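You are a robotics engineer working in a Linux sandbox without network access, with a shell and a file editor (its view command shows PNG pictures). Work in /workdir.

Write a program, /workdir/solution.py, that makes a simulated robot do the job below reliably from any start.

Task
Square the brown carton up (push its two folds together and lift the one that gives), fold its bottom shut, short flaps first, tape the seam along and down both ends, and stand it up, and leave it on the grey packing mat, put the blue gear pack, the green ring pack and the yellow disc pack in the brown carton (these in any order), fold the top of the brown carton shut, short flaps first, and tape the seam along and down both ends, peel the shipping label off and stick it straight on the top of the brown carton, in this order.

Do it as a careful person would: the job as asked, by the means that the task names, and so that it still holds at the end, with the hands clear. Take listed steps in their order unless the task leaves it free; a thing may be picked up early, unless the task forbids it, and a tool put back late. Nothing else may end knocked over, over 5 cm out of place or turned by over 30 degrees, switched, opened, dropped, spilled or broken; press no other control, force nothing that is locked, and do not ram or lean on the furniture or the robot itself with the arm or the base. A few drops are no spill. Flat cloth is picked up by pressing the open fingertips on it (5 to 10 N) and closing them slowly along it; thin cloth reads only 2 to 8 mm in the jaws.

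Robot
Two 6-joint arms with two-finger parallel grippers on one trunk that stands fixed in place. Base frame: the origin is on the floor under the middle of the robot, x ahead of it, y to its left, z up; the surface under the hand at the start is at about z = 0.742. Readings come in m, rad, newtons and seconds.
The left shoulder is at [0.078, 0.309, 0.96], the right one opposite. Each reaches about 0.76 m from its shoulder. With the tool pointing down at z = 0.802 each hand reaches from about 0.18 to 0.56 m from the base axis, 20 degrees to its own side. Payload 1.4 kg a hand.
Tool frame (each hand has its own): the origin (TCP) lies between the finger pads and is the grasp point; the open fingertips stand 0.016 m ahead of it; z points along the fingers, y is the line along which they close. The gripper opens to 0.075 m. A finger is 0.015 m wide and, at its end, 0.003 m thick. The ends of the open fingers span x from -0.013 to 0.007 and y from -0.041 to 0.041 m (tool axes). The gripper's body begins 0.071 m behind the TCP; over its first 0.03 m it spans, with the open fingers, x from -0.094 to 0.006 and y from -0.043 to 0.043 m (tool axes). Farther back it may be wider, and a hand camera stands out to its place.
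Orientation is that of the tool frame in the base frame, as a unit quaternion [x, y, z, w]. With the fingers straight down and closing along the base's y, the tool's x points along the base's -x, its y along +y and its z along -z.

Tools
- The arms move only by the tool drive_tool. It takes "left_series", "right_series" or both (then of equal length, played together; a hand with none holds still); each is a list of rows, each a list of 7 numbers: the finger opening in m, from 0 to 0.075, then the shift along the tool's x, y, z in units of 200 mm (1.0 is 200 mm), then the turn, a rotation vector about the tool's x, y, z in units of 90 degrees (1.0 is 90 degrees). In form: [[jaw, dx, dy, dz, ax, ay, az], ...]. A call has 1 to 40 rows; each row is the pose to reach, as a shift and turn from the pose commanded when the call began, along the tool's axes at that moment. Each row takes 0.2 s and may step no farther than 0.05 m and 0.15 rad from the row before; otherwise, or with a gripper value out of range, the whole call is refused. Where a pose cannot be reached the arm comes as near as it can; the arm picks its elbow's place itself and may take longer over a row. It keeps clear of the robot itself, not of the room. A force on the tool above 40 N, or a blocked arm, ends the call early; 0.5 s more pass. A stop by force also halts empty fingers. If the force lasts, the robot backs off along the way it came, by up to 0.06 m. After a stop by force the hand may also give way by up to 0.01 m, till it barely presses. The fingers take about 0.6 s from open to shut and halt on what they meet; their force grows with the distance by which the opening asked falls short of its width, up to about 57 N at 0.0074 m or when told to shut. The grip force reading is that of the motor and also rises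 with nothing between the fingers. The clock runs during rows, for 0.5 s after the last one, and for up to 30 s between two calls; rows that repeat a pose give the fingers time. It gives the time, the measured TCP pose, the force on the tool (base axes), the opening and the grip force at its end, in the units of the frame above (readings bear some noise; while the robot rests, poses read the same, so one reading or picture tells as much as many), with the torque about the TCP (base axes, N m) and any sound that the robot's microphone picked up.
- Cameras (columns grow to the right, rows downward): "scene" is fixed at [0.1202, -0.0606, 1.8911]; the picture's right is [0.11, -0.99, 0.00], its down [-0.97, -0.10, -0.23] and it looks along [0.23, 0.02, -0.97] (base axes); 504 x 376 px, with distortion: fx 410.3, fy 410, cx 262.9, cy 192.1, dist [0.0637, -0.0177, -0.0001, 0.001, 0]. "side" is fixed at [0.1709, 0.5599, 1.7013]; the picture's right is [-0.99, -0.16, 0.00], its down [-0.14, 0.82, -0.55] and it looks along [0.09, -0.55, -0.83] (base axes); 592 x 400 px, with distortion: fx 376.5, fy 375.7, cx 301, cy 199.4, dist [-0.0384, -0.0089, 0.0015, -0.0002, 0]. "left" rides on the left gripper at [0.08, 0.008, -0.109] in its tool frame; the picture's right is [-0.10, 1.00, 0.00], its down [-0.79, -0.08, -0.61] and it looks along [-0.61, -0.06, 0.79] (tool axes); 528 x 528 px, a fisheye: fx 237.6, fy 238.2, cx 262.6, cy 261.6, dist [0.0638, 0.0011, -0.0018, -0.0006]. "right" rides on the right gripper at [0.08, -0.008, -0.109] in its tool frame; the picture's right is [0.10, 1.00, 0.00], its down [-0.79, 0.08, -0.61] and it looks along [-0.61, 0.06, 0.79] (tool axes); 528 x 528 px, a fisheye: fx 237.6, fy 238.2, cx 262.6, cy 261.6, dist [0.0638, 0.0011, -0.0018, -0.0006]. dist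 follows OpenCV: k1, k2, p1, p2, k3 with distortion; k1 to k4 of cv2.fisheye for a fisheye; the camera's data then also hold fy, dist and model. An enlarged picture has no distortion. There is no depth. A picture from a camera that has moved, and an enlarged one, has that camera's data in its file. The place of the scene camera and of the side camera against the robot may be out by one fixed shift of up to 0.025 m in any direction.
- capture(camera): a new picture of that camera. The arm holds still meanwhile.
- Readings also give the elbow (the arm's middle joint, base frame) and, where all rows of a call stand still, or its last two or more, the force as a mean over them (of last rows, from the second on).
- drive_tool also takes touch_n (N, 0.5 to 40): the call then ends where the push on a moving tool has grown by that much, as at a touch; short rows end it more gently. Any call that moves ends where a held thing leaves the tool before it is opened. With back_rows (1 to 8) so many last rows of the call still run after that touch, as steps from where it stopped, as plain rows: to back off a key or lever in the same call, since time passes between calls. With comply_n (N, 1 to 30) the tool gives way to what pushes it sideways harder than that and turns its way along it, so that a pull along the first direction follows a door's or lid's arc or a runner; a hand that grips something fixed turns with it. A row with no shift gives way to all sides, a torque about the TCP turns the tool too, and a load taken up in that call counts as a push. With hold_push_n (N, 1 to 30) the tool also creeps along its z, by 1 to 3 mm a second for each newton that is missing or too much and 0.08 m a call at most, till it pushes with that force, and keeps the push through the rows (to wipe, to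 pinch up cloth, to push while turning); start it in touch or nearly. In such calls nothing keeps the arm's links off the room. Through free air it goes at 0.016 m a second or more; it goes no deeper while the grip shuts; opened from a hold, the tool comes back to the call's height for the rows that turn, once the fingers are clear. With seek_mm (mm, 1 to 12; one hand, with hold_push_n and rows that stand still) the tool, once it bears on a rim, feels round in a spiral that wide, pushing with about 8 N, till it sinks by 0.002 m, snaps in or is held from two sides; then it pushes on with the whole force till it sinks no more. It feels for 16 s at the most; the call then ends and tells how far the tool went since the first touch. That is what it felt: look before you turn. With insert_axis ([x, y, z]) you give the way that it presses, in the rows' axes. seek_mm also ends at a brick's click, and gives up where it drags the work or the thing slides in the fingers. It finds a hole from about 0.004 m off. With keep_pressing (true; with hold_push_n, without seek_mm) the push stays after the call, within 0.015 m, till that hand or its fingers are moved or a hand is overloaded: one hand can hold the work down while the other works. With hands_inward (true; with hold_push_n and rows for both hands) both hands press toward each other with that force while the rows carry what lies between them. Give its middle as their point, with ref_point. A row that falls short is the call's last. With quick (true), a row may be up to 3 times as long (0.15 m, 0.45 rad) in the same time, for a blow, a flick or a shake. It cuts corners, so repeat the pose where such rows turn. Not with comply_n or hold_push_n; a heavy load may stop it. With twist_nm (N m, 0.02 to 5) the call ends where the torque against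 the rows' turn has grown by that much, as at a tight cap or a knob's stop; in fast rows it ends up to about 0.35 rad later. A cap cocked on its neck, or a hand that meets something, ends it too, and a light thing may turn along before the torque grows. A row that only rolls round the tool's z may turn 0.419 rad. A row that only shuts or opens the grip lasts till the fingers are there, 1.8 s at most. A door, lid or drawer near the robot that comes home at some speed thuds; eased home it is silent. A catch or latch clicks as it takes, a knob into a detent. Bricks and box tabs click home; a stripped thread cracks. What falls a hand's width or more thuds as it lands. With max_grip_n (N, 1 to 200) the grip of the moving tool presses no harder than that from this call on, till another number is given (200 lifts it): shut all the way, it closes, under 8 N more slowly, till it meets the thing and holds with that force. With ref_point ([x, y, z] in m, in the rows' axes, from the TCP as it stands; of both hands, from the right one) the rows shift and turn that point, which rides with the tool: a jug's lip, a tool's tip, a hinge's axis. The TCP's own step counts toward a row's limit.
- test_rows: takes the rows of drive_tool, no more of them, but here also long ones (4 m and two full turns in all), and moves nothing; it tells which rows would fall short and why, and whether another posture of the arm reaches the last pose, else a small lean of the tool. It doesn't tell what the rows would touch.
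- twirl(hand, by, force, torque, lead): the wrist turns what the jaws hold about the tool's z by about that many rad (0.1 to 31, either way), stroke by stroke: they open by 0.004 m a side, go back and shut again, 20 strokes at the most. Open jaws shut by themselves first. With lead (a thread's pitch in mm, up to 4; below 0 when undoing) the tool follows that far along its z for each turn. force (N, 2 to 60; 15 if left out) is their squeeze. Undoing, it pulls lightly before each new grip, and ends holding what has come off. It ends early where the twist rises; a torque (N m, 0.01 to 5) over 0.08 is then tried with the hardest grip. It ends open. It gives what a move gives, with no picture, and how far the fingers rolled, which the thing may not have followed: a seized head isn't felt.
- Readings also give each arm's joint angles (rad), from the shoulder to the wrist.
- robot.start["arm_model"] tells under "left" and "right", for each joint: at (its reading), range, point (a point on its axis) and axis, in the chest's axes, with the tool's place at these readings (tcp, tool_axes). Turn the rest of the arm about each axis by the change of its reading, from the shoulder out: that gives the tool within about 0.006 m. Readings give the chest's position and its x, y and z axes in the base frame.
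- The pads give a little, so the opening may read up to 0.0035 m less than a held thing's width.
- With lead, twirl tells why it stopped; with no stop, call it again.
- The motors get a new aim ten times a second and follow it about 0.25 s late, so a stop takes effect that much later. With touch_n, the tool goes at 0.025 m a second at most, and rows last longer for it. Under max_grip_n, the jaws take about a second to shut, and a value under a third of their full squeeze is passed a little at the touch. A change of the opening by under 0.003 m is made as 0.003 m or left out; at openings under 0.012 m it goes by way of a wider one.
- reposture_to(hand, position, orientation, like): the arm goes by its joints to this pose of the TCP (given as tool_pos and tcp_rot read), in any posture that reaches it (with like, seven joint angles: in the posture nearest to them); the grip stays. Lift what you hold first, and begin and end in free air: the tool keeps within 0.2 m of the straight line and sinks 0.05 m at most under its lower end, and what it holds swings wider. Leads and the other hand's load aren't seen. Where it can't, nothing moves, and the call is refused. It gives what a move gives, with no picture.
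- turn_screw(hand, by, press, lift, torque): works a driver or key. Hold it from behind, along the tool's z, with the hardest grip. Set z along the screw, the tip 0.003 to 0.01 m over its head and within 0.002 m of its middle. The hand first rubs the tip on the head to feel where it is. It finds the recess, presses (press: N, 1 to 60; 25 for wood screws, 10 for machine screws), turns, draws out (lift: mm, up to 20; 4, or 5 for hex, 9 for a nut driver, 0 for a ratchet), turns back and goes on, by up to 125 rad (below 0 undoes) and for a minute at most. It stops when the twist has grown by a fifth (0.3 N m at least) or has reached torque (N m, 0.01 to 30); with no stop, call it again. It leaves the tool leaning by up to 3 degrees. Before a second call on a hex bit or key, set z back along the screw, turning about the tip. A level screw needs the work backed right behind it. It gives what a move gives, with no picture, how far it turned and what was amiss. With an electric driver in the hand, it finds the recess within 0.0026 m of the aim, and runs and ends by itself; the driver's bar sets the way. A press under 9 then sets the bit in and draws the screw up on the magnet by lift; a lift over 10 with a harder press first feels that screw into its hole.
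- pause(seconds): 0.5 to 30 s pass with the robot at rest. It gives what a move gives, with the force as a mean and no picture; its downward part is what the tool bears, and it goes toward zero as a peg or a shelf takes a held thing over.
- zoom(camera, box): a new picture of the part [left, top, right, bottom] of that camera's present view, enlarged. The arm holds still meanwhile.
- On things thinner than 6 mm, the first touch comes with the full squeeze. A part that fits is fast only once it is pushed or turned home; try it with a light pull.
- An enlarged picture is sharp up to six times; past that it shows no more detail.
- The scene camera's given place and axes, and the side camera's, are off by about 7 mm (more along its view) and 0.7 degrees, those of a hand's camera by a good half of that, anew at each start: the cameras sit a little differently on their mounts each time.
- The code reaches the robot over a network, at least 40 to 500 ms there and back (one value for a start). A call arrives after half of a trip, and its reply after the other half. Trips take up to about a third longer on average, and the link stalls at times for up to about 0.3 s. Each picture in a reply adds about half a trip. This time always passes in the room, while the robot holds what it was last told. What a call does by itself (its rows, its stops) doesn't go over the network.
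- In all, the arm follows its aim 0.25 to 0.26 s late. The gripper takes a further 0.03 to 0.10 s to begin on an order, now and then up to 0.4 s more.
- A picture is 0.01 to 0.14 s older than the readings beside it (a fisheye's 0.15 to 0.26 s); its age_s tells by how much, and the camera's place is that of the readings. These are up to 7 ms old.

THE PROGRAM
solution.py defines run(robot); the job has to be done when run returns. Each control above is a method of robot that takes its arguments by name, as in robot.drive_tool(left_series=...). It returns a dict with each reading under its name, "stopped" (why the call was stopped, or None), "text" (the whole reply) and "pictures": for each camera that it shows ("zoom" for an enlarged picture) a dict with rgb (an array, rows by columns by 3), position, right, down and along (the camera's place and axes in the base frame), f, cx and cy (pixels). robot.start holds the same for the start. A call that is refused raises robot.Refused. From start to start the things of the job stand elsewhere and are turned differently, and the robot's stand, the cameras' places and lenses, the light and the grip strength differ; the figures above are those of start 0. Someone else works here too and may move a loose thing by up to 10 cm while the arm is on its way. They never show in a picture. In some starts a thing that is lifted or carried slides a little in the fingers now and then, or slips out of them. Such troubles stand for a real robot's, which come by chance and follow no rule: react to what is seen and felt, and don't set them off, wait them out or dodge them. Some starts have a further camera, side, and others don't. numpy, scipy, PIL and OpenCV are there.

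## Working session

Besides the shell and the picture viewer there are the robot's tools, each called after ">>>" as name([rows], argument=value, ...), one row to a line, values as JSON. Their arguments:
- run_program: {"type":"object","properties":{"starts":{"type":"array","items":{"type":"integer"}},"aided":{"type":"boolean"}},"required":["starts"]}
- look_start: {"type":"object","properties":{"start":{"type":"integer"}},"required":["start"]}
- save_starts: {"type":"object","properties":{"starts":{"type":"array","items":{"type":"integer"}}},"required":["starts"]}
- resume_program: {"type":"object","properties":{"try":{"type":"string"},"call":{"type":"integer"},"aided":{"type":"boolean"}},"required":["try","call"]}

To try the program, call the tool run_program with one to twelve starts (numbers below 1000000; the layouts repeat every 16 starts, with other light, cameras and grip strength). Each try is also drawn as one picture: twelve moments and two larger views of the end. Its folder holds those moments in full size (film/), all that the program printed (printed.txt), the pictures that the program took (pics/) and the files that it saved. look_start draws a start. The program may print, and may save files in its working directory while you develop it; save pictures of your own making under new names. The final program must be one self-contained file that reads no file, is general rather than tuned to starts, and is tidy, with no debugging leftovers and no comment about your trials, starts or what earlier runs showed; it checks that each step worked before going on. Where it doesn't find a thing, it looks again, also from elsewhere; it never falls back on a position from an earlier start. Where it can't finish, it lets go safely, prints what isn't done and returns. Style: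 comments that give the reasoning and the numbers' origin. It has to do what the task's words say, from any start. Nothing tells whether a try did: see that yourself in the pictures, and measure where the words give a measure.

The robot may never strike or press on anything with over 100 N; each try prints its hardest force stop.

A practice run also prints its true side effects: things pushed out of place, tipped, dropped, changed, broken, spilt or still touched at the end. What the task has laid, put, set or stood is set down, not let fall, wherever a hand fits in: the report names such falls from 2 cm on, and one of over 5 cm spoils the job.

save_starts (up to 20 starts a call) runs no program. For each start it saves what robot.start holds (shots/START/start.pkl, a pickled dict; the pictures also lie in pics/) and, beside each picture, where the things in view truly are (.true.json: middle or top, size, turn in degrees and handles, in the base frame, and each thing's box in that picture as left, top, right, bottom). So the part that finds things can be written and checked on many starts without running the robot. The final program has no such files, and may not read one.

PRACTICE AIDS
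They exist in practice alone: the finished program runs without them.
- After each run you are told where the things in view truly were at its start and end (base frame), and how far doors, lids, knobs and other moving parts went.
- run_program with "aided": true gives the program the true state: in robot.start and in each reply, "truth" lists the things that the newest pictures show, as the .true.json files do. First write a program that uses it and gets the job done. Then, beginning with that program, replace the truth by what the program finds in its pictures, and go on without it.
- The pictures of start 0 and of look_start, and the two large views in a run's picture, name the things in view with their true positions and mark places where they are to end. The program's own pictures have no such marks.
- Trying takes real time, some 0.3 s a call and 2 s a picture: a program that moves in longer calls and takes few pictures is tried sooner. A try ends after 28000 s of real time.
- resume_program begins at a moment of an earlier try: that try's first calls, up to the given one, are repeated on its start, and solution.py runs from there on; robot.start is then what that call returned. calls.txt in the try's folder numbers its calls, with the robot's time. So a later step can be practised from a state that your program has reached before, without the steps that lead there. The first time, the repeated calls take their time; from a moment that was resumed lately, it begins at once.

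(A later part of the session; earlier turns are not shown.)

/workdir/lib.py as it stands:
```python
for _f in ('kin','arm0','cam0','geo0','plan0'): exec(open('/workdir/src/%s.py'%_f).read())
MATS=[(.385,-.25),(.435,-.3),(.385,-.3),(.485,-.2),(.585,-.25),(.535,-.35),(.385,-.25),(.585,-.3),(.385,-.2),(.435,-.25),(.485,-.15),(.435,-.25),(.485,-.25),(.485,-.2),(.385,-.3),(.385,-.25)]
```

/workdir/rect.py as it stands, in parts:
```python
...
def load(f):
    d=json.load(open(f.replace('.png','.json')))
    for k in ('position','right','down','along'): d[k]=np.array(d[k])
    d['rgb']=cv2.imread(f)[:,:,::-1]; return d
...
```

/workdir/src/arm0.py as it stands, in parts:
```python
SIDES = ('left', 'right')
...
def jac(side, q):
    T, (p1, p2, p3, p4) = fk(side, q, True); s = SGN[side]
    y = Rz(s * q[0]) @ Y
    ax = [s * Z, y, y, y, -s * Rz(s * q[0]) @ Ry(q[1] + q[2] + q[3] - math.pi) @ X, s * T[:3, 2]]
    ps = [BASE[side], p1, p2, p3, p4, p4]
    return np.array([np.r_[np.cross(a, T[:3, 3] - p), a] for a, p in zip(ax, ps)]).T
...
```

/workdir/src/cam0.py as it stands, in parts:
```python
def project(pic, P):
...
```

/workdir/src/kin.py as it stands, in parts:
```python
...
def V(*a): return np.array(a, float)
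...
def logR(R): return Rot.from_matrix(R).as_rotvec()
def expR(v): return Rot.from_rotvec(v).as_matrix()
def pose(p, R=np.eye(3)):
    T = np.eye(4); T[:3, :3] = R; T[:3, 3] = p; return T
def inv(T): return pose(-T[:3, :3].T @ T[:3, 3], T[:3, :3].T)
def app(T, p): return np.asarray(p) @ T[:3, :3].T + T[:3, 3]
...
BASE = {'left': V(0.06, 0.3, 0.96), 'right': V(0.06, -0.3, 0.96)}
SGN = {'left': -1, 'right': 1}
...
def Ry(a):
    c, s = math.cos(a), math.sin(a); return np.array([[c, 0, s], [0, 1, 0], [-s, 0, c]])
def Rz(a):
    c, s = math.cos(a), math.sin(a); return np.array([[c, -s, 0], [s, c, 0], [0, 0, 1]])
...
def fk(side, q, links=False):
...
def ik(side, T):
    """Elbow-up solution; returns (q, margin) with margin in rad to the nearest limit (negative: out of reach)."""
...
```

View /workdir/tmp/a.png

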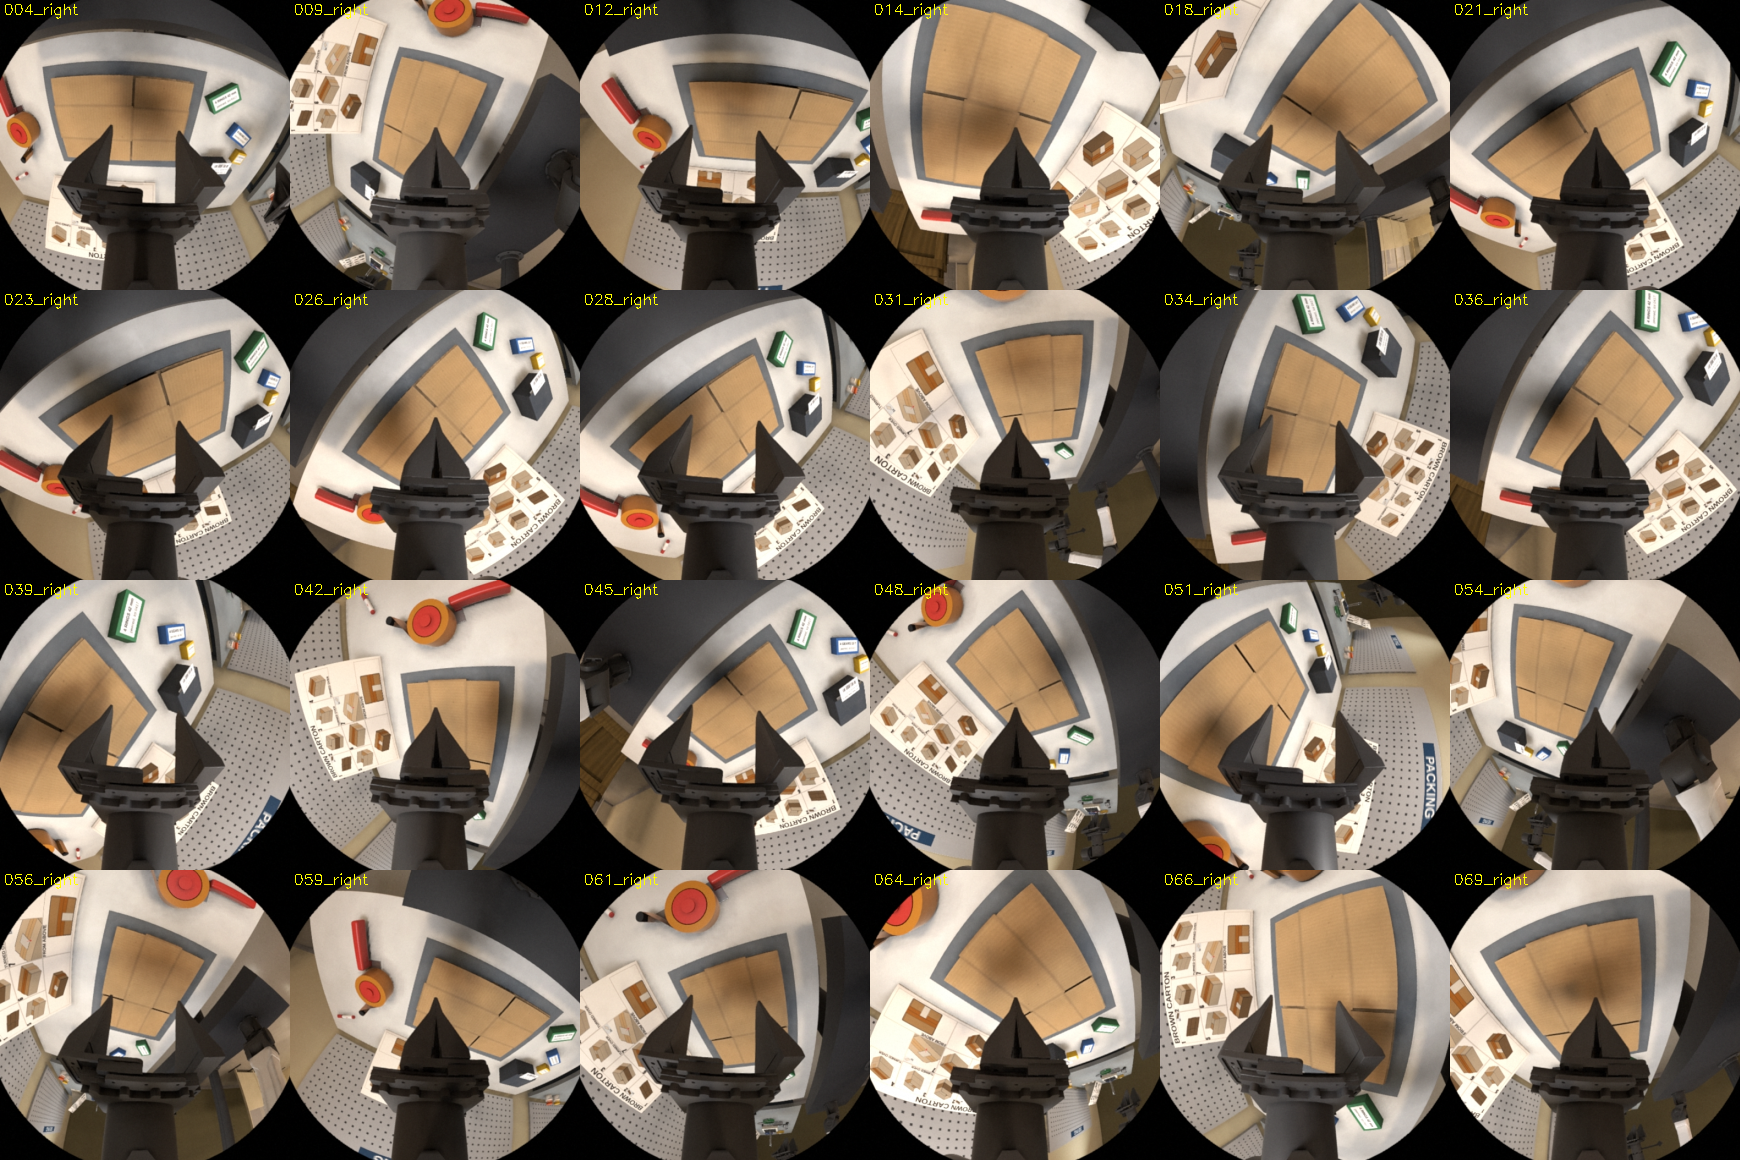

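```bash
mkdir -p /workdir/cal && cd /workdir && cat > cal/fit1.py <<'EOF'
exec(open('/workdir/lib.py').read())
import pickle,sys
from scipy.optimize import least_squares
from scipy import ndimage as ndi
def campose(pic): return pose(pic['position'],np.array([pic['right'],pic['down'],pic['along']]).T)
def withpose(pic,C):
    p=dict(pic); p['position']=C[:3,3]; p['right'],p['down'],p['along']=C[:3,:3].T; return p
def bil(im,uv): return ndi.map_coordinates(im,[uv[...,1],uv[...,0]],order=1,mode='nearest')
def rect_pts(c,R,ha,hb,st=.008):
    P=[];N=[];E=[]
    for k,(d,n,l,o) in enumerate(((X,Y,ha,hb),(X,-Y,ha,hb),(Y,X,hb,ha),(Y,-X,hb,ha))):
        for t in np.arange(-l+.008,l-.007,st): P.append(c+R@(d*t+n*o)); N.append(R@n); E.append(R@d)
    return np.array(P),np.array(N),np.array(E)
def measure(pic,im,P,N,E,rng,ok):
    u=project(pic,P); t=project(pic,P+E*.002)-u; t/=np.linalg.norm(t,axis=1)[:,None]; n=np.c_[-t[:,1],t[:,0]]
    n*=np.sign(((project(pic,P+N*.002)-u)*n).sum(1))[:,None]
    s=np.arange(-rng-2,rng+2.01,.5); uv=u[:,None]+s[None,:,None]*n[:,None]
    v=sum(bil(im,uv+t[:,None]*k) for k in (-1.5,0,1.5))/3
    g=v[:,4:]-v[:,:-4]; s2=s[2:-2]; good=bil(ok,uv)[:,2:-2]>.99
    g=np.where(good,g,0); gw=g*np.exp(-(s2/rng)**2*.5); k=np.clip(gw.argmax(1),1,len(s2)-2); i=np.arange(len(P))
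    a,b,c=g[i,k-1],g[i,k],g[i,k+1]; d=s2[k]+np.clip(.5*(a-c)/(a-2*b+c-1e-9),-1,1)*.5
    return u+d[:,None]*n,n,b,(b>.2)&(a>0)&(c>0)
def fit(e,truth,dbg=None):
    pic=e['pic']; C0=campose(pic); rgb=pic['rgb'].astype(float)
    im=np.log(ndi.gaussian_filter(rgb[...,2],.6)+10)
    ok=(ndi.minimum_filter(rgb.max(2),5)>62).astype(float)
    m=V(*truth['grey packing mat']['top']); P,N,E=rect_pts(m,np.eye(3),.155,.21)
    cam=lambda x: withpose(pic,pose(C0[:3,3]+x[:3],expR(x[3:])@C0[:3,:3]))
    # coarse: rotation search by inside/outside contrast
    sm=ndi.gaussian_filter(im,1.5); best=(-9,None)
    for w in np.array(np.meshgrid(*[np.arange(-.12,.121,.02)]*3)).reshape(3,-1).T:
        p=cam(np.r_[0,0,0,w]); a=project(p,P[::3]+N[::3]*.008); b=project(p,P[::3]-N[::3]*.008)
        sc=(np.clip(bil(sm,a)-bil(sm,b),-.4,.5)*bil(ok,a)*bil(ok,b)).sum()
        if sc>best[0]: best=(sc,w)
    x=np.r_[0,0,0,best[1]]
    for rng in (10,7,5,3,2,2):
        uv,n,g,good=measure(cam(x),im,P,N,E,rng,ok)
        f=lambda x: np.r_[((project(cam(x),P[good])-uv[good])*n[good]).sum(1),x[:3]/.03*.3]
        r=least_squares(f,x,loss='cauchy',f_scale=max(rng*.15,.3),x_scale=.01); x=r.x
    res=f(x)[:-3]; inl=np.abs(res)<.8
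    cov=np.linalg.inv(r.jac.T@r.jac)*.3**2
    if dbg is not None:
        o=np.ascontiguousarray(pic['rgb'][...,::-1])
        for p in project(pic,P): cv2.circle(o,tuple(int(round(v)) for v in p),1,(255,0,0),-1)
        for p,k in zip(uv[good],inl): cv2.circle(o,tuple(int(round(v)) for v in p),1,(0,255,0) if k else (0,0,255),-1)
        dbg.append(o)
    return x,cov,inl.sum(),res[inl].std(),(P[good][inl],uv[good][inl],n[good][inl])
if __name__=='__main__':
  for s in sys.argv[1:]:
    d=pickle.load(open('/workdir/runs/059_start%s/data.pkl'%s,'rb')); out=[]; dbg=[]
    for e in d['data']:
        x,cov,n,sd,obs=fit(e,d['truth'],dbg); C0=campose(e['pic'])
        out.append(dict({k:v for k,v in e.items() if k!='pic'},pic={k:v for k,v in e['pic'].items() if k!='rgb'},x=x,cov=cov,n=n,obs=obs))
        print(e['h'][0],n,'%.2f'%sd,(x[:3]*1e3).round(1),np.degrees(x[3:]).round(1),'sd',(np.sqrt(np.diag(cov))[:3]*1e3).round(1))
    pickle.dump(out,open('/workdir/cal/fit_%s.pkl'%s,'wb'))
    M=np.vstack([np.hstack([cv2.resize(i,None,fx=.6,fy=.6,interpolation=cv2.INTER_AREA) for i in dbg[r*6:r*6+6]]) for r in (0,1,4,5)]); cv2.imwrite('/workdir/tmp/a.png',M)
EOF
time python3 cal/fit1.py 3
```

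```text
r 115 0.10 [ -9.4  -4.3 -10.5] [ 1.9 -1.8 -1. ] sd [1.7 0.8 1.6]
r 124 0.18 [-0.4  7.7 -5.1] [ 1.  -1.7 -0.9] sd [0.1 0.6 0.3]
r 98 0.18 [0.9 2.7 0.2] [ 0.6 -1.9 -1. ] sd [1.3 0.3 0.3]
r 112 0.15 [-11.4  -9.3  -1.6] [ 0.6 -1.6 -1.6] sd [0.5 0.5 0.4]
r 114 0.11 [ 1.   5.7 -1.6] [ 0.6 -1.5 -1.2] sd [0.2 0.8 0.4]
r 108 0.16 [ 1.3  7.6 -0.8] [ 1.2 -1.3 -1.2] sd [0.1 0.6 0.2]
r 107 0.11 [ 2.   6.3 -1.5] [ 0.4 -1.6 -1.1] sd [0.5 1.4 0.3]
r 82 0.17 [ 1.6  4.9 -0.8] [ 0.6 -0.7 -1.1] sd [0.3 0.9 0.2]
r 95 0.12 [2.9 1.3 2.2] [ 1.1 -1.3 -0.9] sd [0.7 0.8 1.1]
r 112 0.18 [5.7 3.8 2. ] [ 1.2 -1.3 -1.5] sd [0.5 0.6 0.6]
r 97 0.14 [3.3 3.8 3.6] [ 1.1 -1.2 -0.9] sd [0.2 0.8 0.3]
r 110 0.18 [4.8 6.3 1.1] [ 0.2 -1.5 -1.3] sd [0.3 0.9 0.3]
r 67 0.10 [-2.3  1.7  1.5] [ 1.1 -1.1 -1. ] sd [0.4 0.6 0.6]
r 120 0.15 [-4.2  0.8 -6.1] [ 1.6 -1.2 -0.8] sd [0.7 0.5 0.8]
r 124 0.13 [-3.4  0.7 -7.2] [ 1.4 -1.1 -1.2] sd [0.6 1.  0.6]
r 98 0.15 [-2.9  1.6 -1.6] [ 0.2 -0.7 -0.4] sd [0.3 0.7 0.7]
r 108 0.13 [-10.8  -3.5  -9.2] [ 0.6 -2.5 -1.7] sd [2.  0.5 1.6]
r 108 0.19 [26.2 70.3 42.6] [-7.4  5.2 -3.2] sd [1.4 3.4 2.1]
r 121 0.20 [-1.2  3.4 -3.9] [ 1.3 -1.  -1.4] sd [0.3 0.8 0.5]
r 115 0.27 [-98.2   6.9 -73. ] [  0.8 -17.5  -1.6] sd [0.5 0.5 0.8]
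r 29 0.35 [ 0.  0. -0.] [ 0. -0. -0.] sd [25.   5.7 15.9]
r 116 0.21 [-5.7 -3.5 -6.7] [ 2.1 -0.7 -1.2] sd [0.2 0.4 0.2]
r 109 0.17 [-0.5  5.7 -4.4] [ 1.5 -1.1 -0.9] sd [0.3 0.8 0.6]
r 113 0.19 [44.7 64.7 53.1] [-6.5  7.2 -2.1] sd [2.  2.7 2.2]
l 44 0.14 [ 87.6 -23.4   6.6] [ 0.6 12.6 -0.2] sd [9.3 3.8 1.3]
l 76 0.17 [164.  -28.8  16.2] [ 0.9 24.4 -0.5] sd [1.6 0.5 0.4]
l 85 0.13 [  6.7 -14.4  -8.1] [ 0.9 -1.1 -0.6] sd [1.1 0.3 0.3]
l 45 0.20 [ -5.8  13.9 -62.4] [-9.9 -7.8 -8.6] sd [31.7 41.1 42.7]
l 112 0.07 [11.2 -6.  -9.8] [ 0.8 -0.6 -0.7] sd [0.4 0.2 0.7]
l 115 0.15 [ -2.2 -17.1 -10. ] [ 0.5 -1.   0. ] sd [1.4 0.4 0.6]
l 92 0.10 [11.  -9.1 -7.2] [ 0.6 -0.6 -0.4] sd [0.8 0.2 0.6]
l 134 0.14 [ 10.2 -11.1  -6.4] [ 0.9 -0.8  0.2] sd [0.6 0.2 0.5]
l 68 0.09 [ -8.9 -11.8  -6.6] [ 0.7 -1.3 -0.1] sd [1.5 1.1 0.7]
l 46 0.42 [ 0.  0. -0.] [ 0. -0.  0.] sd [27.8 30.  28. ]
l 110 0.14 [  7.6   7.  -16.5] [ 0.7 -0.3 -0.9] sd [0.8 3.7 1.4]
l 124 0.15 [  3.6 -18.   -5.9] [ 0.4 -0.9 -0. ] sd [0.7 0.2 0.3]
l 43 0.26 [ -10.2   -8.8 -148.1] [ -1.6 -22.6  -6.9] sd [0.2 0.4 1.8]
l 122 0.22 [  5.2 -15.1 -12.7] [ 0.4 -0.7 -0.6] sd [3.1 0.4 1.6]
l 54 0.22 [ -46.1  -65.7 -146.3] [  1.2 -21.   -0.5] sd [0.6 2.  3.7]
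l 117 0.11 [ 11.2  -6.3 -12.9] [ 0.8 -1.1 -0.5] sd [0.4 0.3 0.6]
l 51 0.20 [ -38.9  -59.1 -239.7] [  0.6 -34.2   0.1] sd [1.9 2.1 5.6]
l 135 0.14 [  4.7 -16.7  -9. ] [ 0.6 -0.7 -0.1] sd [1.  0.3 0.3]
l 125 0.12 [ 15.2   0.7 -10.2] [ 1.1 -0.5 -0.4] sd [0.2 0.5 0.6]
l 69 0.04 [  6.7 -16.1  -6.1] [ 1.  -0.6 -0.5] sd [1.3 0.5 0.9]
l 41 0.37 [ 0.  0. -0.] [ 0. -0.  0.] sd [25.6 29.9 16.5]
l 137 0.15 [  7.   -0.2 -19.2] [ 0.9 -0.2 -0.4] sd [0.3 0.6 0.8]
l 114 0.16 [ 15.2   5.2 -12.1] [ 1.2 -0.3 -0.3] sd [0.1 0.6 0.3]
l 92 0.18 [-2.7  5.5 -8.1] [-1.1 -0.6 -0.2] sd [0.6 0.7 0.7]
real	0m14.707s
user	0m14.560s
sys	0m0.174s
```

View /workdir/tmp/a.png

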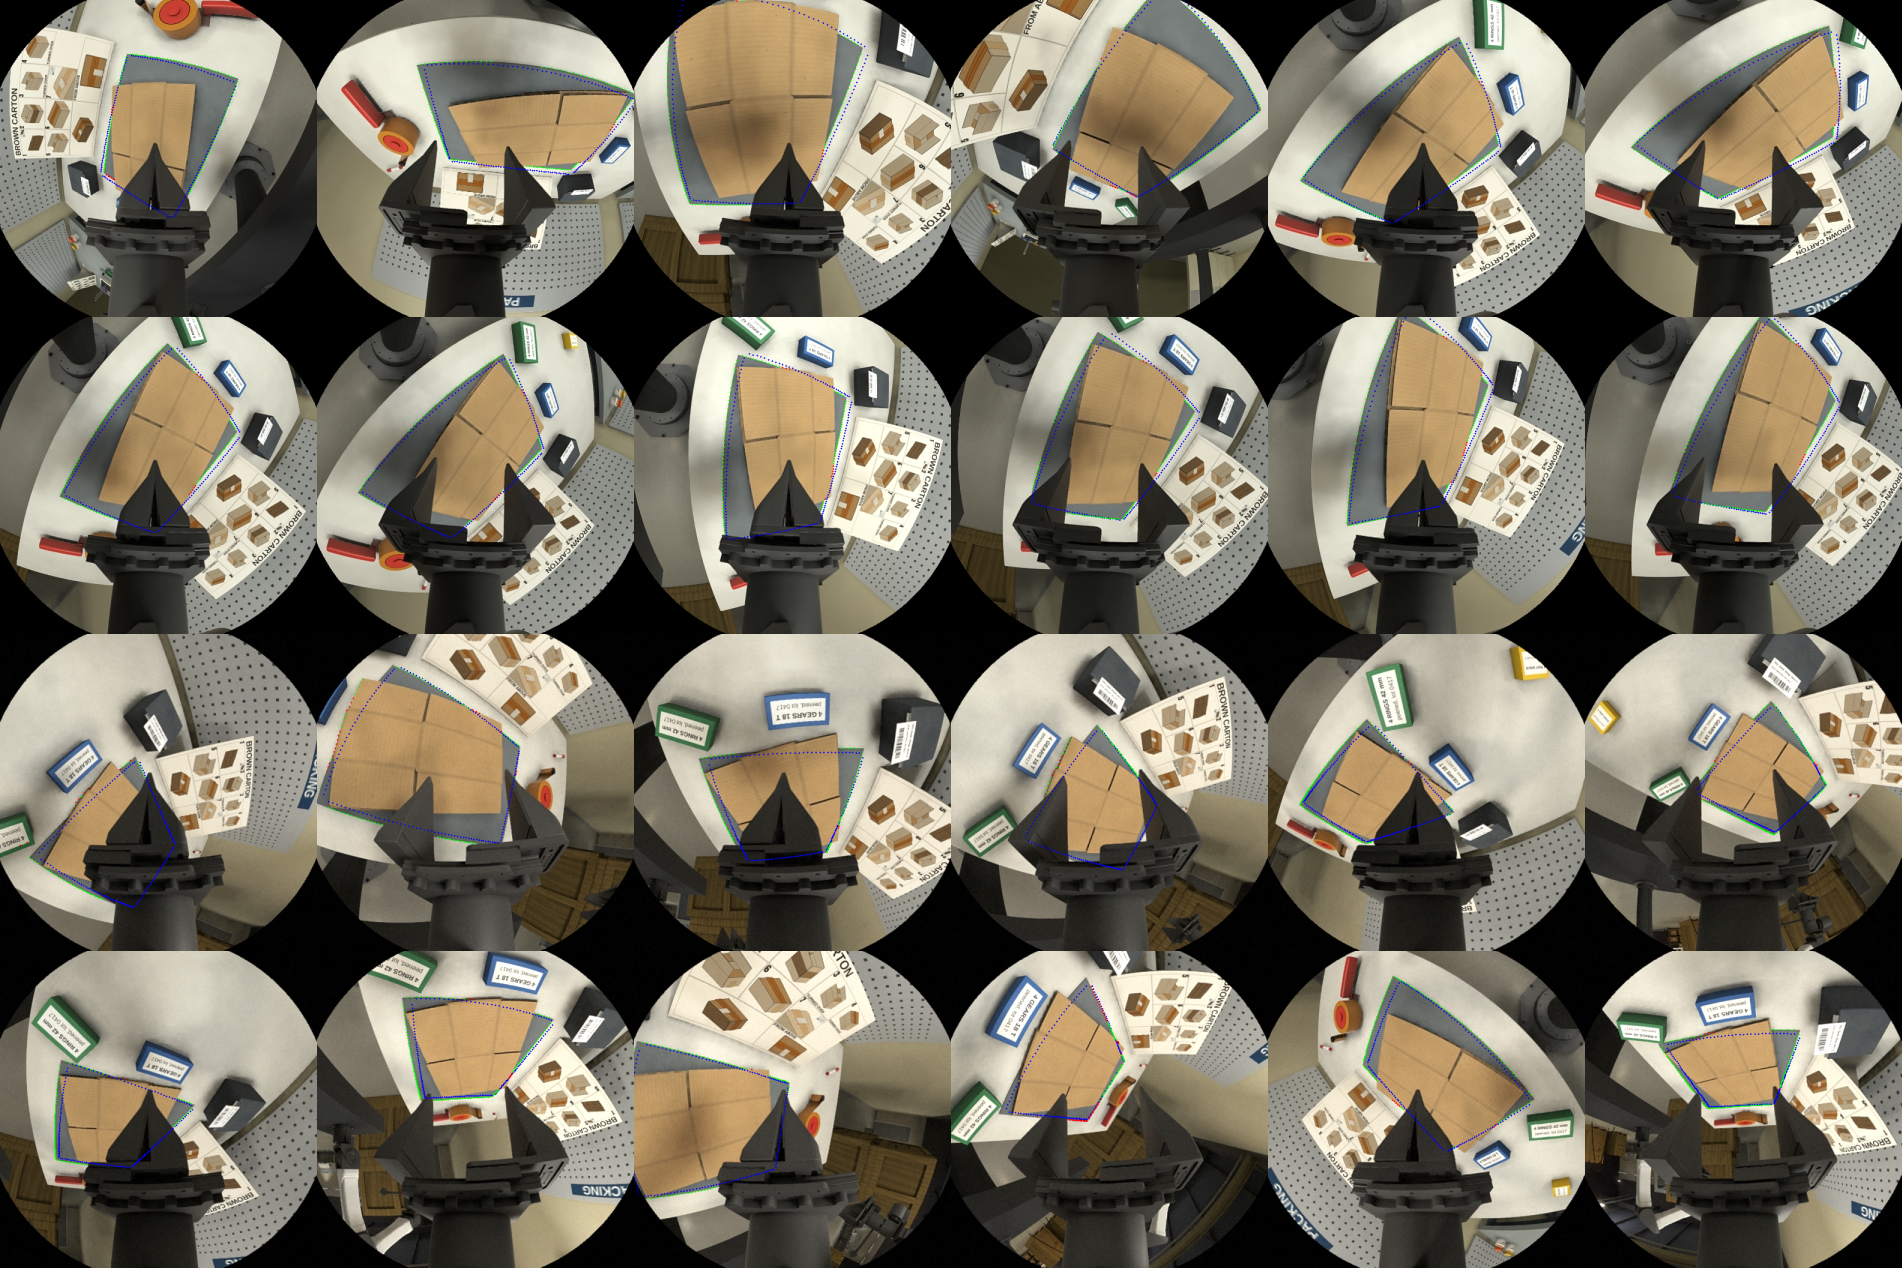

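```bash
cd /workdir && python3 cal/fit1.py 5 8 > cal/out.txt; sed -n '49,96p' cal/out.txt; cat > cal/fit2.py <<'EOF'
exec(open('/workdir/cal/fit1.py').read().split("if __name__")[0])
def axes(h,q):
    T,(p1,p2,p3,p4)=fk(h,q,True); s=SGN[h]; y=Rz(s*q[0])@Y
    return T,[s*Z,y,y,y,-s*Rz(s*q[0])@Ry(q[1]+q[2]+q[3]-math.pi)@X,s*T[:3,2]],[BASE[h],p1,p2,p3,p4,p4]
def grav(h,q):
    T,ax,ps=axes(h,q)
    ms=[(1,1.2,(ps[1]+ps[2])/2),(2,.9,(ps[2]+ps[3])/2),(3,.45,(ps[3]+ps[4])/2),(4,.35,ps[4]),(5,.75,app(T,V(-.035,0,-.10)))]
    return np.array([sum(np.cross(c-ps[j],-Z*9.81*m)@ax[j] for k,m,c in ms if k>=j) for j in range(6)])
if __name__=='__main__':
  for s in (8,5,3):
    out=pickle.load(open('/workdir/cal/fit_%d.pkl'%s,'rb'))
    for h in SIDES:
        E=[e for e in out if e['h']==h and e['n']>60 and np.abs(e['x'][:3]).max()<.03 and np.abs(e['x'][3:]).max()<.1]
        for e in E: e['qq']=ik(h,e['T'])[0]; e['M']=inv(e['T'])@campose(e['pic']); e['g']=grav(h,e['qq'])
        def cam(e,x,mode):
            q=e['qq']+x[:6]
            if 'g' in mode: q=q+x[12:18]*e['g']
            if 'b' in mode: q=q+x[18:24]*e['fr']
            if 's' in mode: q=q+x[24:30]*np.tanh(e['g']/.05)
            if 'l' in mode: q=q+x[30:36]*(e['qq']-V(0,.5,1.5,1.2,1.57,0))
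            B=pose(x[36:39],expR(x[39:42])) if 'B' in mode else np.eye(4)
            return B@fk(h,q)@e['M']@pose(x[6:9],expR(x[9:12]))
        for mode in ('','g','gb','gs','gl','gB','gbs'):
            def f(x):
                r=[]
                for e in E:
                    C=cam(e,x,mode); C0=campose(e['pic']); d=np.r_[C[:3,3]-C0[:3,3],logR(C[:3,:3]@C0[:3,:3].T)]-e['x']
                    r.append(np.linalg.cholesky(np.linalg.inv(e['cov']+np.diag([3e-4]*3+[5e-4]*3)**2)).T@d)
                return np.r_[np.concatenate(r),x/np.r_[[.03]*6,[.004]*3,[.008]*3,[.02]*6,[.02]*18,[.01]*6]]
            r=least_squares(f,np.zeros(42),loss='soft_l1',x_scale=.01); x=r.x; res=r.fun[:6*len(E)]
            print(s,h,len(E),'%4s'%mode,'rms %.2f med %.2f'%(res.std(),np.median(abs(res))),'dq',np.degrees(x[:6]).round(1),'cam',(x[6:9]*1e3).round(1),np.degrees(x[9:12]).round(1),*[k+str(np.degrees(x[i:i+6]).round(2)) for k,i in (('g',12),('b',18),('s',24),('l',30)) if k in mode])
EOF
time python3 cal/fit2.py
```

```text
r 138 0.25 [ 18.   -6.6 -12. ] [-0.1  5.3 -0.7] sd [1.8 0.9 1.2]
r 141 0.18 [ 9.7 -0.7 -0. ] [ 2.1  4.1 -0.3] sd [0.2 0.9 0.6]
r 122 0.17 [11.6 -8.7 -2.2] [ 0.9  5.1 -0.7] sd [0.7 0.3 0.1]
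r 140 0.18 [ -1.  -10.7 -12.9] [ 1.4  4.1 -1.3] sd [0.5 0.6 0.5]
r 121 0.09 [13.1 -4.4  1.3] [ 0.2  4.6 -1. ] sd [0.3 0.9 0.4]
r 125 0.16 [11.8 -2.4  2.8] [ 2.1  4.5 -0.6] sd [0.1 0.6 0.2]
r 139 0.12 [14.5 -0.8  2.9] [ 1.7  4.  -0.9] sd [0.5 1.2 0.3]
r 116 0.14 [15.1 -2.2  4.2] [ 2.6  4.4 -0.9] sd [0.3 1.  0.3]
r 154 0.18 [  7.9   2.6 -14.4] [ 3.3  4.6 -1. ] sd [1.9 0.4 0.2]
r 91 0.05 [14.5 -7.5 -5.2] [ 1.6  4.5 -0.3] sd [0.9 1.  1. ]
r 127 0.11 [14.4 -6.8  0.4] [ 1.1  4.7 -1. ] sd [0.4 0.8 0.4]
r 115 0.19 [ 13.5 -11.2  -4. ] [-0.3  4.8  0.1] sd [0.4 0.6 0.5]
r 119 0.09 [ 14.5   0.5 -14.9] [2.  4.4 0.2] sd [1.  0.7 1. ]
r 140 0.14 [17.3 -6.9 -0.2] [-0.2  4.5 -1.4] sd [0.8 0.8 0.8]
r 148 0.17 [10.5 -3.9 -6.2] [ 1.2  5.  -0.5] sd [0.8 1.  0.7]
r 133 0.14 [17.  -1.3  5.1] [ 4.1  2.6 -1.6] sd [0.4 0.6 0.6]
r 148 0.18 [  8.8   0.3 -18. ] [ 3.2  4.1 -1. ] sd [1.1 0.5 0.9]
r 149 0.14 [ -0.2  -1.7 -17.9] [ 3.4  3.5 -1.3] sd [1.4 0.3 0.5]
r 146 0.15 [11.1  1.5 -3. ] [ 2.8  4.  -0.8] sd [0.4 0.8 0.8]
r 126 0.18 [  2.8   1.1 -13.9] [ 3.   3.2 -0.8] sd [3.1 0.4 1. ]
r 143 0.14 [ 5.7 -0.1 -5.2] [ 2.8  3.9 -0.7] sd [0.5 0.3 0.4]
r 136 0.21 [ 18.2 -10.   -2.3] [-1.2  4.9 -1.1] sd [0.3 0.4 0.2]
r 144 0.11 [ 8.2  0.7 -8.3] [ 2.2  4.3 -1.2] sd [0.6 0.2 0.3]
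r 134 0.22 [ 15.2 -11.5   1.5] [-1.7  4.6 -0.9] sd [0.2 0.6 0.4]
l 62 0.06 [ 5.2 -4.7 -4.3] [ 2.6 -0.  -0.1] sd [3.  1.8 2.2]
l 135 0.16 [  9.4   5.8 -11.5] [ 2.6 -0.9 -0.7] sd [0.2 0.7 0.3]
l 107 0.05 [ 3.6 -4.2 -3.4] [ 2.2  0.2 -0.9] sd [1.  0.3 0.3]
l 85 0.07 [ 9.  -4.  -6.9] [ 2.5  0.4 -0.4] sd [2.1 0.6 0.7]
l 163 0.20 [  8.8   5.2 -11.5] [ 2.9 -0.7 -0.5] sd [0.2 0.5 0.4]
l 136 0.05 [ 6.  -3.7 -3.8] [ 2.   0.1 -1. ] sd [0.5 0.2 0.7]
l 142 0.09 [ 4.5 -5.8 -9. ] [ 2.   0.3 -0.8] sd [0.8 0.2 0.4]
l 127 0.10 [ 6.  -2.3 -2.6] [ 1.9  0.4 -0.9] sd [0.7 0.3 0.5]
l 167 0.10 [ 6.1  0.1 -7.9] [ 2.3 -0.2 -0.2] sd [0.5 0.1 0.4]
l 108 0.15 [  7.8   3.3 -11. ] [ 2.2 -0.2 -1.1] sd [0.3 0.8 0.2]
l 131 0.11 [ 1.3 -3.2 -6.2] [ 2.1  0.2 -0.8] sd [0.6 0.1 0.5]
l 138 0.21 [ 3.2  1.3 -5.8] [ 1.9 -0.6 -0.8] sd [0.6 0.3 0.4]
l 145 0.22 [  2.2  -5.7 -15.4] [ 3.3  0.1 -1.1] sd [0.5 0.8 0.2]
l 143 0.09 [ 8.6  1.  -7.7] [ 2.  -0.1 -0.8] sd [0.4 0.4 0.9]
l 116 0.09 [-2.8 -1.2 -9.5] [ 2.8 -0.6 -0.2] sd [1.  0.7 0.6]
l 116 0.09 [ 0.8 -4.2 -3. ] [ 2.1  0.2 -1. ] sd [0.9 0.2 0.4]
l 153 0.17 [ 5.6 -5.4 -9.1] [ 2.   0.4 -0.1] sd [0.7 0.1 0.3]
l 164 0.08 [ 5.2 -2.8 -8.6] [ 1.4 -0.1 -0.8] sd [0.8 0.2 0.3]
l 125 0.15 [  8.1   1.8 -12.2] [ 2.5 -0.1 -0.8] sd [0.3 1.4 0.7]
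l 144 0.12 [ 1.2 -6.7 -6.2] [ 1.5  0.3 -0.7] sd [0.8 0.2 0.3]
l 174 0.10 [10.7  0.3 -6.5] [ 3.  -0.7 -0.5] sd [0.4 0.2 0.7]
l 159 0.08 [ 5.3 -5.4 -6.5] [ 1.4 -0.1 -1.2] sd [0.4 0.2 0.7]
l 106 0.05 [ 8.1 -3.9 -5.2] [ 2.4 -0.2 -0.6] sd [2.  1.3 1. ]
l 83 0.10 [ 5.7  6.7 -6.8] [ 2.3 -0.2 -0.5] sd [1.  1.  0.3]
8 left 24      rms 7.20 med 4.04 dq [-0.2  1.2 -0.9  1.4  1.  -1.3] cam [-0.   0.3  6.5] [-0.   0.1  0.3]
8 left 24    g rms 6.06 med 3.29 dq [-0.3  1.1 -4.7  1.7  0.8 -1.4] cam [-1.2 -2.4  9. ] [0.1 0.1 0.3] g[-0.   -0.04  0.71  0.44  0.99  2.92]
8 left 24   gb rms 5.00 med 2.70 dq [-0.3  1.9 -4.1  1.6  0.8 -1.5] cam [-0.5 -1.4  5.3] [-0.   0.2  0.3] g[ 0.   -0.06  0.53  0.08  0.64 -0.75] b[-0.23 -0.07 -0.12 -0.16 -0.16 -0.23]
8 left 24   gs rms 5.97 med 2.80 dq [-0.3  0.8 -3.7 -0.7  0.9 -1.4] cam [-1.  -2.   9.1] [0.1 0.2 0.3] g[-0.   -0.04  0.69  0.32 -1.29 -0.78] s[ 0.    0.34 -0.87  2.48  0.41  0.27]
8 left 24   gl rms 5.15 med 2.75 dq [ 0.9  2.8 -3.9  0.9  0.8 -1.5] cam [-1.2 -1.1  5.4] [-0.1  0.2  0.4] g[ 0.   -0.19  0.62 -0.14 -3.09 -3.65] l[-1.48 -0.31 -1.31 -1.18 -1.7  -0.26]
8 left 24   gB rms 4.84 med 2.13 dq [ 0.  -0.9 -1.   1.2  0.7 -0.8] cam [-0.7  0.1  3.9] [0.1 0.  0.1] g[0.   0.06 0.5  0.36 1.3  2.09]
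8 left 24  gbs rms 4.97 med 2.72 dq [-0.3  1.3 -3.6  0.   0.8 -1.5] cam [-0.5 -1.3  5.6] [-0.   0.2  0.3] g[ 0.   -0.05  0.63  0.06 -0.03 -1.3 ] b[-0.21 -0.08 -0.07 -0.11 -0.15 -0.2 ] s[-0.    0.51 -0.87  1.6   0.11  0.08]
8 right 24      rms 9.87 med 4.02 dq [-1.6  2.9 -3.7  5.1 -2.7 -0.3] cam [-2.  -2.  12.5] [-0.3 -0.2 -0.1]
8 right 24    g rms 9.34 med 4.17 dq [-1.5  3.8 -1.7  5.2 -2.6 -0.3] cam [-1.7 -2.5 13.2] [-0.4 -0.1 -0. ] g[-0.   -0.17 -0.44  0.38  0.17  1.84]
8 right 24   gb rms 8.59 med 3.06 dq [-1.7  3.8 -2.2  5.3 -2.6 -0.5] cam [-0.8 -1.8 13.1] [-0.3 -0.1 -0.1] g[ 0.   -0.19 -0.34 -0.11 -0.5   2.85] b[-0.19 -0.06 -0.15 -0.35 -0.14 -0.12]
8 right 24   gs rms 9.22 med 4.30 dq [-1.6  2.9 -1.4  5.1 -2.6 -0.3] cam [-1.7 -2.1 12.7] [-0.2 -0.   0. ] g[-0.   -0.16 -0.38  0.52 -0.82 -0.43] s[-0.    0.8  -0.53 -0.14  0.29  0.16]
8 right 24   gl rms 7.62 med 3.58 dq [-1.3  9.1 -3.8  4.  -2.5 -0.3] cam [-2.2 -1.6  9.3] [-0.2  0.   0.1] g[ 0.   -0.92  0.32 -1.61  4.01 -1.46] l[-0.82  2.71 -2.2  -2.59  1.8  -0.16]
8 right 24   gB rms 3.30 med 1.56 dq [-0.8 -1.   1.2  3.3 -2.7  0.6] cam [0.5 1.9 2.6] [ 0.  -0.  -0.1] g[0.   0.13 0.12 0.52 2.22 0.89]
8 right 24  gbs rms 8.61 med 2.84 dq [-1.7  3.1 -1.8  5.4 -2.5 -0.4] cam [-1.  -1.6 13. ] [-0.4 -0.  -0. ] g[ 0.   -0.19 -0.27  0.16 -0.18 -0.26] b[-0.19 -0.12 -0.17 -0.35 -0.1  -0.12] s[-0.    0.82 -0.64 -0.23 -0.09  0.29]
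5 left 21      rms 6.14 med 3.32 dq [-0.6  1.8 -1.7  2.9 -0.8 -1.4] cam [-0.3 -0.8 18.3] [0.5 0.1 0.2]
5 left 21    g rms 5.32 med 2.77 dq [-0.7  2.8 -2.7  2.2 -0.9 -1.4] cam [-0.7 -1.8 18.7] [0.7 0.1 0.2] g[ 0.   -0.11  0.18  0.85  1.04 -0.89]
5 left 21   gb rms 4.23 med 2.24 dq [-0.8  2.  -2.   2.2 -1.1 -1.4] cam [-0.2 -0.9 19.1] [0.8 0.2 0.3] g[ 0.   -0.04  0.08  0.78  0.83 -3.  ] b[-0.18 -0.12 -0.1  -0.13 -0.18 -0.14]
5 left 21   gs rms 5.31 med 2.78 dq [-0.7  2.1 -2.   1.6 -0.9 -1.4] cam [-0.7 -1.8 18.7] [0.7 0.1 0.2] g[ 0.   -0.11  0.19  0.85  0.92 -1.48] s[ 0.    0.7  -0.68  0.59  0.03  0.05]
5 left 21   gl rms 4.80 med 2.44 dq [ 0.5  2.  -0.4  1.2 -0.9 -1.4] cam [ 0.1  0.3 15.7] [0.7 0.1 0.2] g[  0.     0.05  -0.31   1.6   -0.52 -10.78] l[-1.45 -1.51 -0.58 -0.05 -0.74 -0.3 ]
5 left 21   gB rms 4.37 med 1.94 dq [-0.2  0.1 -1.   3.  -1.  -0.6] cam [-1.1  0.7 14. ] [ 0.6 -0.1  0. ] g[-0.   -0.02  0.16  0.32  0.52  1.36]
5 left 21  gbs rms 4.17 med 2.28 dq [-0.8  1.4 -1.5  1.6 -1.1 -1.4] cam [-0.  -0.9 18.7] [0.9 0.2 0.3] g[ 0.   -0.03  0.05  0.95  0.14 -0.29] b[-0.19 -0.13 -0.12 -0.13 -0.16 -0.17] s[ 0.    0.54 -0.55  0.58  0.28 -0.22]
5 right 24      rms 5.64 med 2.79 dq [ 0.3  0.6 -0.4  0.2  0.2 -3.4] cam [ 0.6  2.4 -1.6] [-0.   0.1 -0.1]
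5 right 24    g rms 5.36 med 3.00 dq [ 0.2  0.3 -1.3  0.4  0.1 -3.5] cam [ 0.6  1.7 -0.8] [-0.   0.  -0.1] g[-0.    0.02  0.15  0.15 -0.04  1.98]
5 right 24   gb rms 3.61 med 1.66 dq [ 0.2  0.5 -2.8  0.4  0.2 -3.5] cam [ 0.3  1.5 -1.9] [ 0.  -0.  -0.1] g[-0.    0.02  0.42  0.1  -0.2   2.51] b[-0.32 -0.06 -0.02 -0.07 -0.11 -0.25]
5 right 24   gs rms 5.36 med 2.43 dq [ 0.3  0.2 -1.1  1.7  0.2 -3.5] cam [ 0.3  1.3 -0.7] [-0.1  0.  -0.1] g[-0.    0.03  0.2   0.22 -1.28  0.14] s[-0.    0.08 -0.45 -1.28  0.29  0.21]
5 right 24   gl rms 4.12 med 1.95 dq [ 0.3  0.3  0.4 -0.4  0.2 -3.4] cam [ 0.4  2.3 -3.7] [-0.1  0.1 -0.1] g[ 0.    0.04 -0.14 -0.43 -0.15 -6.07] l[-1.   -1.78 -1.43 -1.5  -0.07 -0.23]
5 right 24   gB rms 3.64 med 1.90 dq [-0.1 -2.7  1.1 -0.3  0.3 -3.7] cam [ 0.8  3.3 -5.6] [ 0.1 -0.  -0.2] g[0.   0.16 0.29 0.14 1.34 1.01]
5 right 24  gbs rms 3.60 med 1.58 dq [ 0.2  0.3 -2.6  1.9  0.2 -3.5] cam [ 0.3  1.3 -2. ] [ 0.  -0.  -0.1] g[ 0.    0.03  0.54  0.05 -0.74 -0.17] b[-0.3  -0.05  0.02 -0.07 -0.13 -0.23] s[ 0.    0.13 -0.77 -1.59  0.09  0.2 ]
3 left 16      rms 6.30 med 3.25 dq [ 0.2  1.  -0.2 -0.4  0.4 -0.7] cam [ 5.7  4.8 12.1] [0.1 0.5 0.2]
3 left 16    g rms 6.04 med 2.93 dq [ 0.2  1.  -1.6 -0.3  0.4 -0.7] cam [ 5.8  3.6 12.6] [0.1 0.4 0.2] g[ 0.   -0.01  0.25  0.06  0.78  3.28]
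3 left 16   gb rms 5.45 med 2.71 dq [ 0.2  0.2 -1.8  0.1  0.3 -0.8] cam [ 6.2  2.6 12.5] [0.  0.6 0.2] g[-0.    0.08  0.24 -0.03 -0.14  6.57] b[-0.2  -0.2  -0.01 -0.14 -0.16 -0.04]
3 left 16   gs rms 6.04 med 2.93 dq [ 0.2  0.6 -1.1 -0.5  0.4 -0.7] cam [ 5.8  3.4 13.1] [0.1 0.4 0.2] g[-0.   -0.01  0.24  0.04  1.44 -0.63] s[-0.    0.27 -0.44  0.26 -0.14  0.28]
3 left 16   gl rms 5.13 med 2.49 dq [ 1.1  0.8 -0.1 -1.1  0.3 -0.8] cam [5.2 5.8 7.2] [0.1 0.5 0.2] g[ 0.    0.12 -0.13  0.07 -1.01 -0.98] l[-1.28 -2.77 -1.4  -0.64 -0.65 -0.21]
3 left 16   gB rms 5.19 med 2.44 dq [ 0.  -3.5  0.7  0.7  0.4 -0.6] cam [5.6 4.8 7.8] [0.1 0.3 0.1] g[0.   0.15 0.23 0.17 0.69 3.15]
3 left 16  gbs rms 5.43 med 2.48 dq [ 0.2  0.1 -1.2 -0.2  0.3 -0.7] cam [ 6.3  2.6 12.5] [0.  0.6 0.2] g[-0.    0.08  0.23 -0.01  0.14 -0.29] b[-0.21 -0.2  -0.   -0.14 -0.17 -0.04] s[ 0.    0.06 -0.48  0.23 -0.05  0.49]
3 right 20      rms 4.69 med 2.61 dq [-0.2 -0.   1.1 -2.4 -0.5  1.1] cam [ 3.8 -0.5 -3.3] [-0.1  0.1  0.1]
3 right 20    g rms 4.15 med 2.39 dq [-0.2 -1.   1.9 -2.  -0.5  1.2] cam [ 3.9 -1.9 -0.6] [-0.   0.2  0.1] g[ 0.    0.07 -0.17  0.4   1.1   2.81]
3 right 20   gb rms 3.03 med 1.55 dq [-0.1 -0.9  0.7 -2.1 -0.4  1.3] cam [ 3.4 -1.6 -1.4] [-0.   0.2  0.2] g[0.   0.08 0.06 0.24 0.73 2.48] b[-0.17 -0.09 -0.03 -0.07 -0.17 -0.17]
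3 right 20   gs rms 4.16 med 2.49 dq [-0.2 -0.7  1.4 -2.  -0.5  1.2] cam [ 3.8 -1.9 -0.7] [-0.1  0.2  0.1] g[ 0.    0.07 -0.18  0.37  1.22  0.17] s[-0.   -0.3   0.52  0.01 -0.06  0.19]
3 right 20   gl rms 3.47 med 1.51 dq [-0.1  1.1  1.2 -2.6 -0.5  1.2] cam [ 3.6 -0.8 -2.3] [-0.1  0.2  0.2] g[ 0.   -0.18  0.08  0.05  0.56 -3.58] l[-0.62  0.82 -0.97 -0.84 -0.27 -0.15]
3 right 20   gB rms 4.04 med 2.37 dq [-0.3 -0.2  1.9 -2.6 -0.5  1.2] cam [ 4.  -1.8 -0.8] [0.1 0.2 0.1] g[ 0.    0.07 -0.08  0.54  2.24  3.5 ]
3 right 20  gbs rms 3.06 med 1.58 dq [-0.1 -0.6  0.3 -2.1 -0.4  1.3] cam [ 3.3 -1.6 -1.9] [-0.   0.2  0.2] g[0.   0.08 0.1  0.3  0.48 0.18] b[-0.18 -0.09 -0.02 -0.05 -0.17 -0.18] s[-0.   -0.25  0.15 -0.11  0.08  0.15]
real	1m29.679s
user	2m42.241s
sys	0m0.105s
```

```bash
cd /workdir && export OMP_NUM_THREADS=1 && cat > cal/fit3.py <<'EOF'
exec(open('/workdir/cal/fit2.py').read().split("if __name__")[0])
for s in (8,5):
    out=pickle.load(open('/workdir/cal/fit_%d.pkl'%s,'rb'))
    for h in SIDES:
        E=[e for e in out if e['h']==h and e['n']>60 and np.abs(e['x'][:3]).max()<.03 and np.abs(e['x'][3:]).max()<.1]
        if s==5 and h=='left': continue
        print(s,h)
        rows=[]
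        for e in E:
            q=ik(h,e['T'])[0]; C0=campose(e['pic']); M=inv(e['T'])@C0; x=e['x']; T=pose(C0[:3,3]+x[:3],expR(x[3:])@C0[:3,:3])@inv(M)
            rows.append(np.r_[np.degrees(q),e['fr'],np.degrees(ik(h,T)[0]-q),(T[:3,3]-e['T'][:3,3])*1e3,np.degrees(x[3:]@e['T'][:3,:3])])
        for r in sorted(rows,key=lambda r:r[0]): print(' '.join('%4.0f'%v for v in r[:6]),'|',''.join('+' if v>0 else '-' for v in r[6:12]),'|',' '.join('%5.1f'%v for v in r[12:18]),'| tcp',' '.join('%5.1f'%v for v in r[18:21]),'| rt',' '.join('%5.1f'%v for v in r[21:]))
EOF
python3 cal/fit3.py
```

```text
Traceback (most recent call last):
  File "/workdir/cal/fit3.py", line 1, in <module>
    exec(open('/workdir/cal/fit2.py').read().split("if __name__")[0])
    ~~~~^^^^^^^^^^^^^^^^^^^^^^^^^^^^^^^^^^^^^^^^^^^^^^^^^^^^^^^^^^^^^
  File "<string>", line 1
    exec(open('/workdir/cal/fit1.py').read().split("
                                                   ^
SyntaxError: unterminated string literal (detected at line 1)
```

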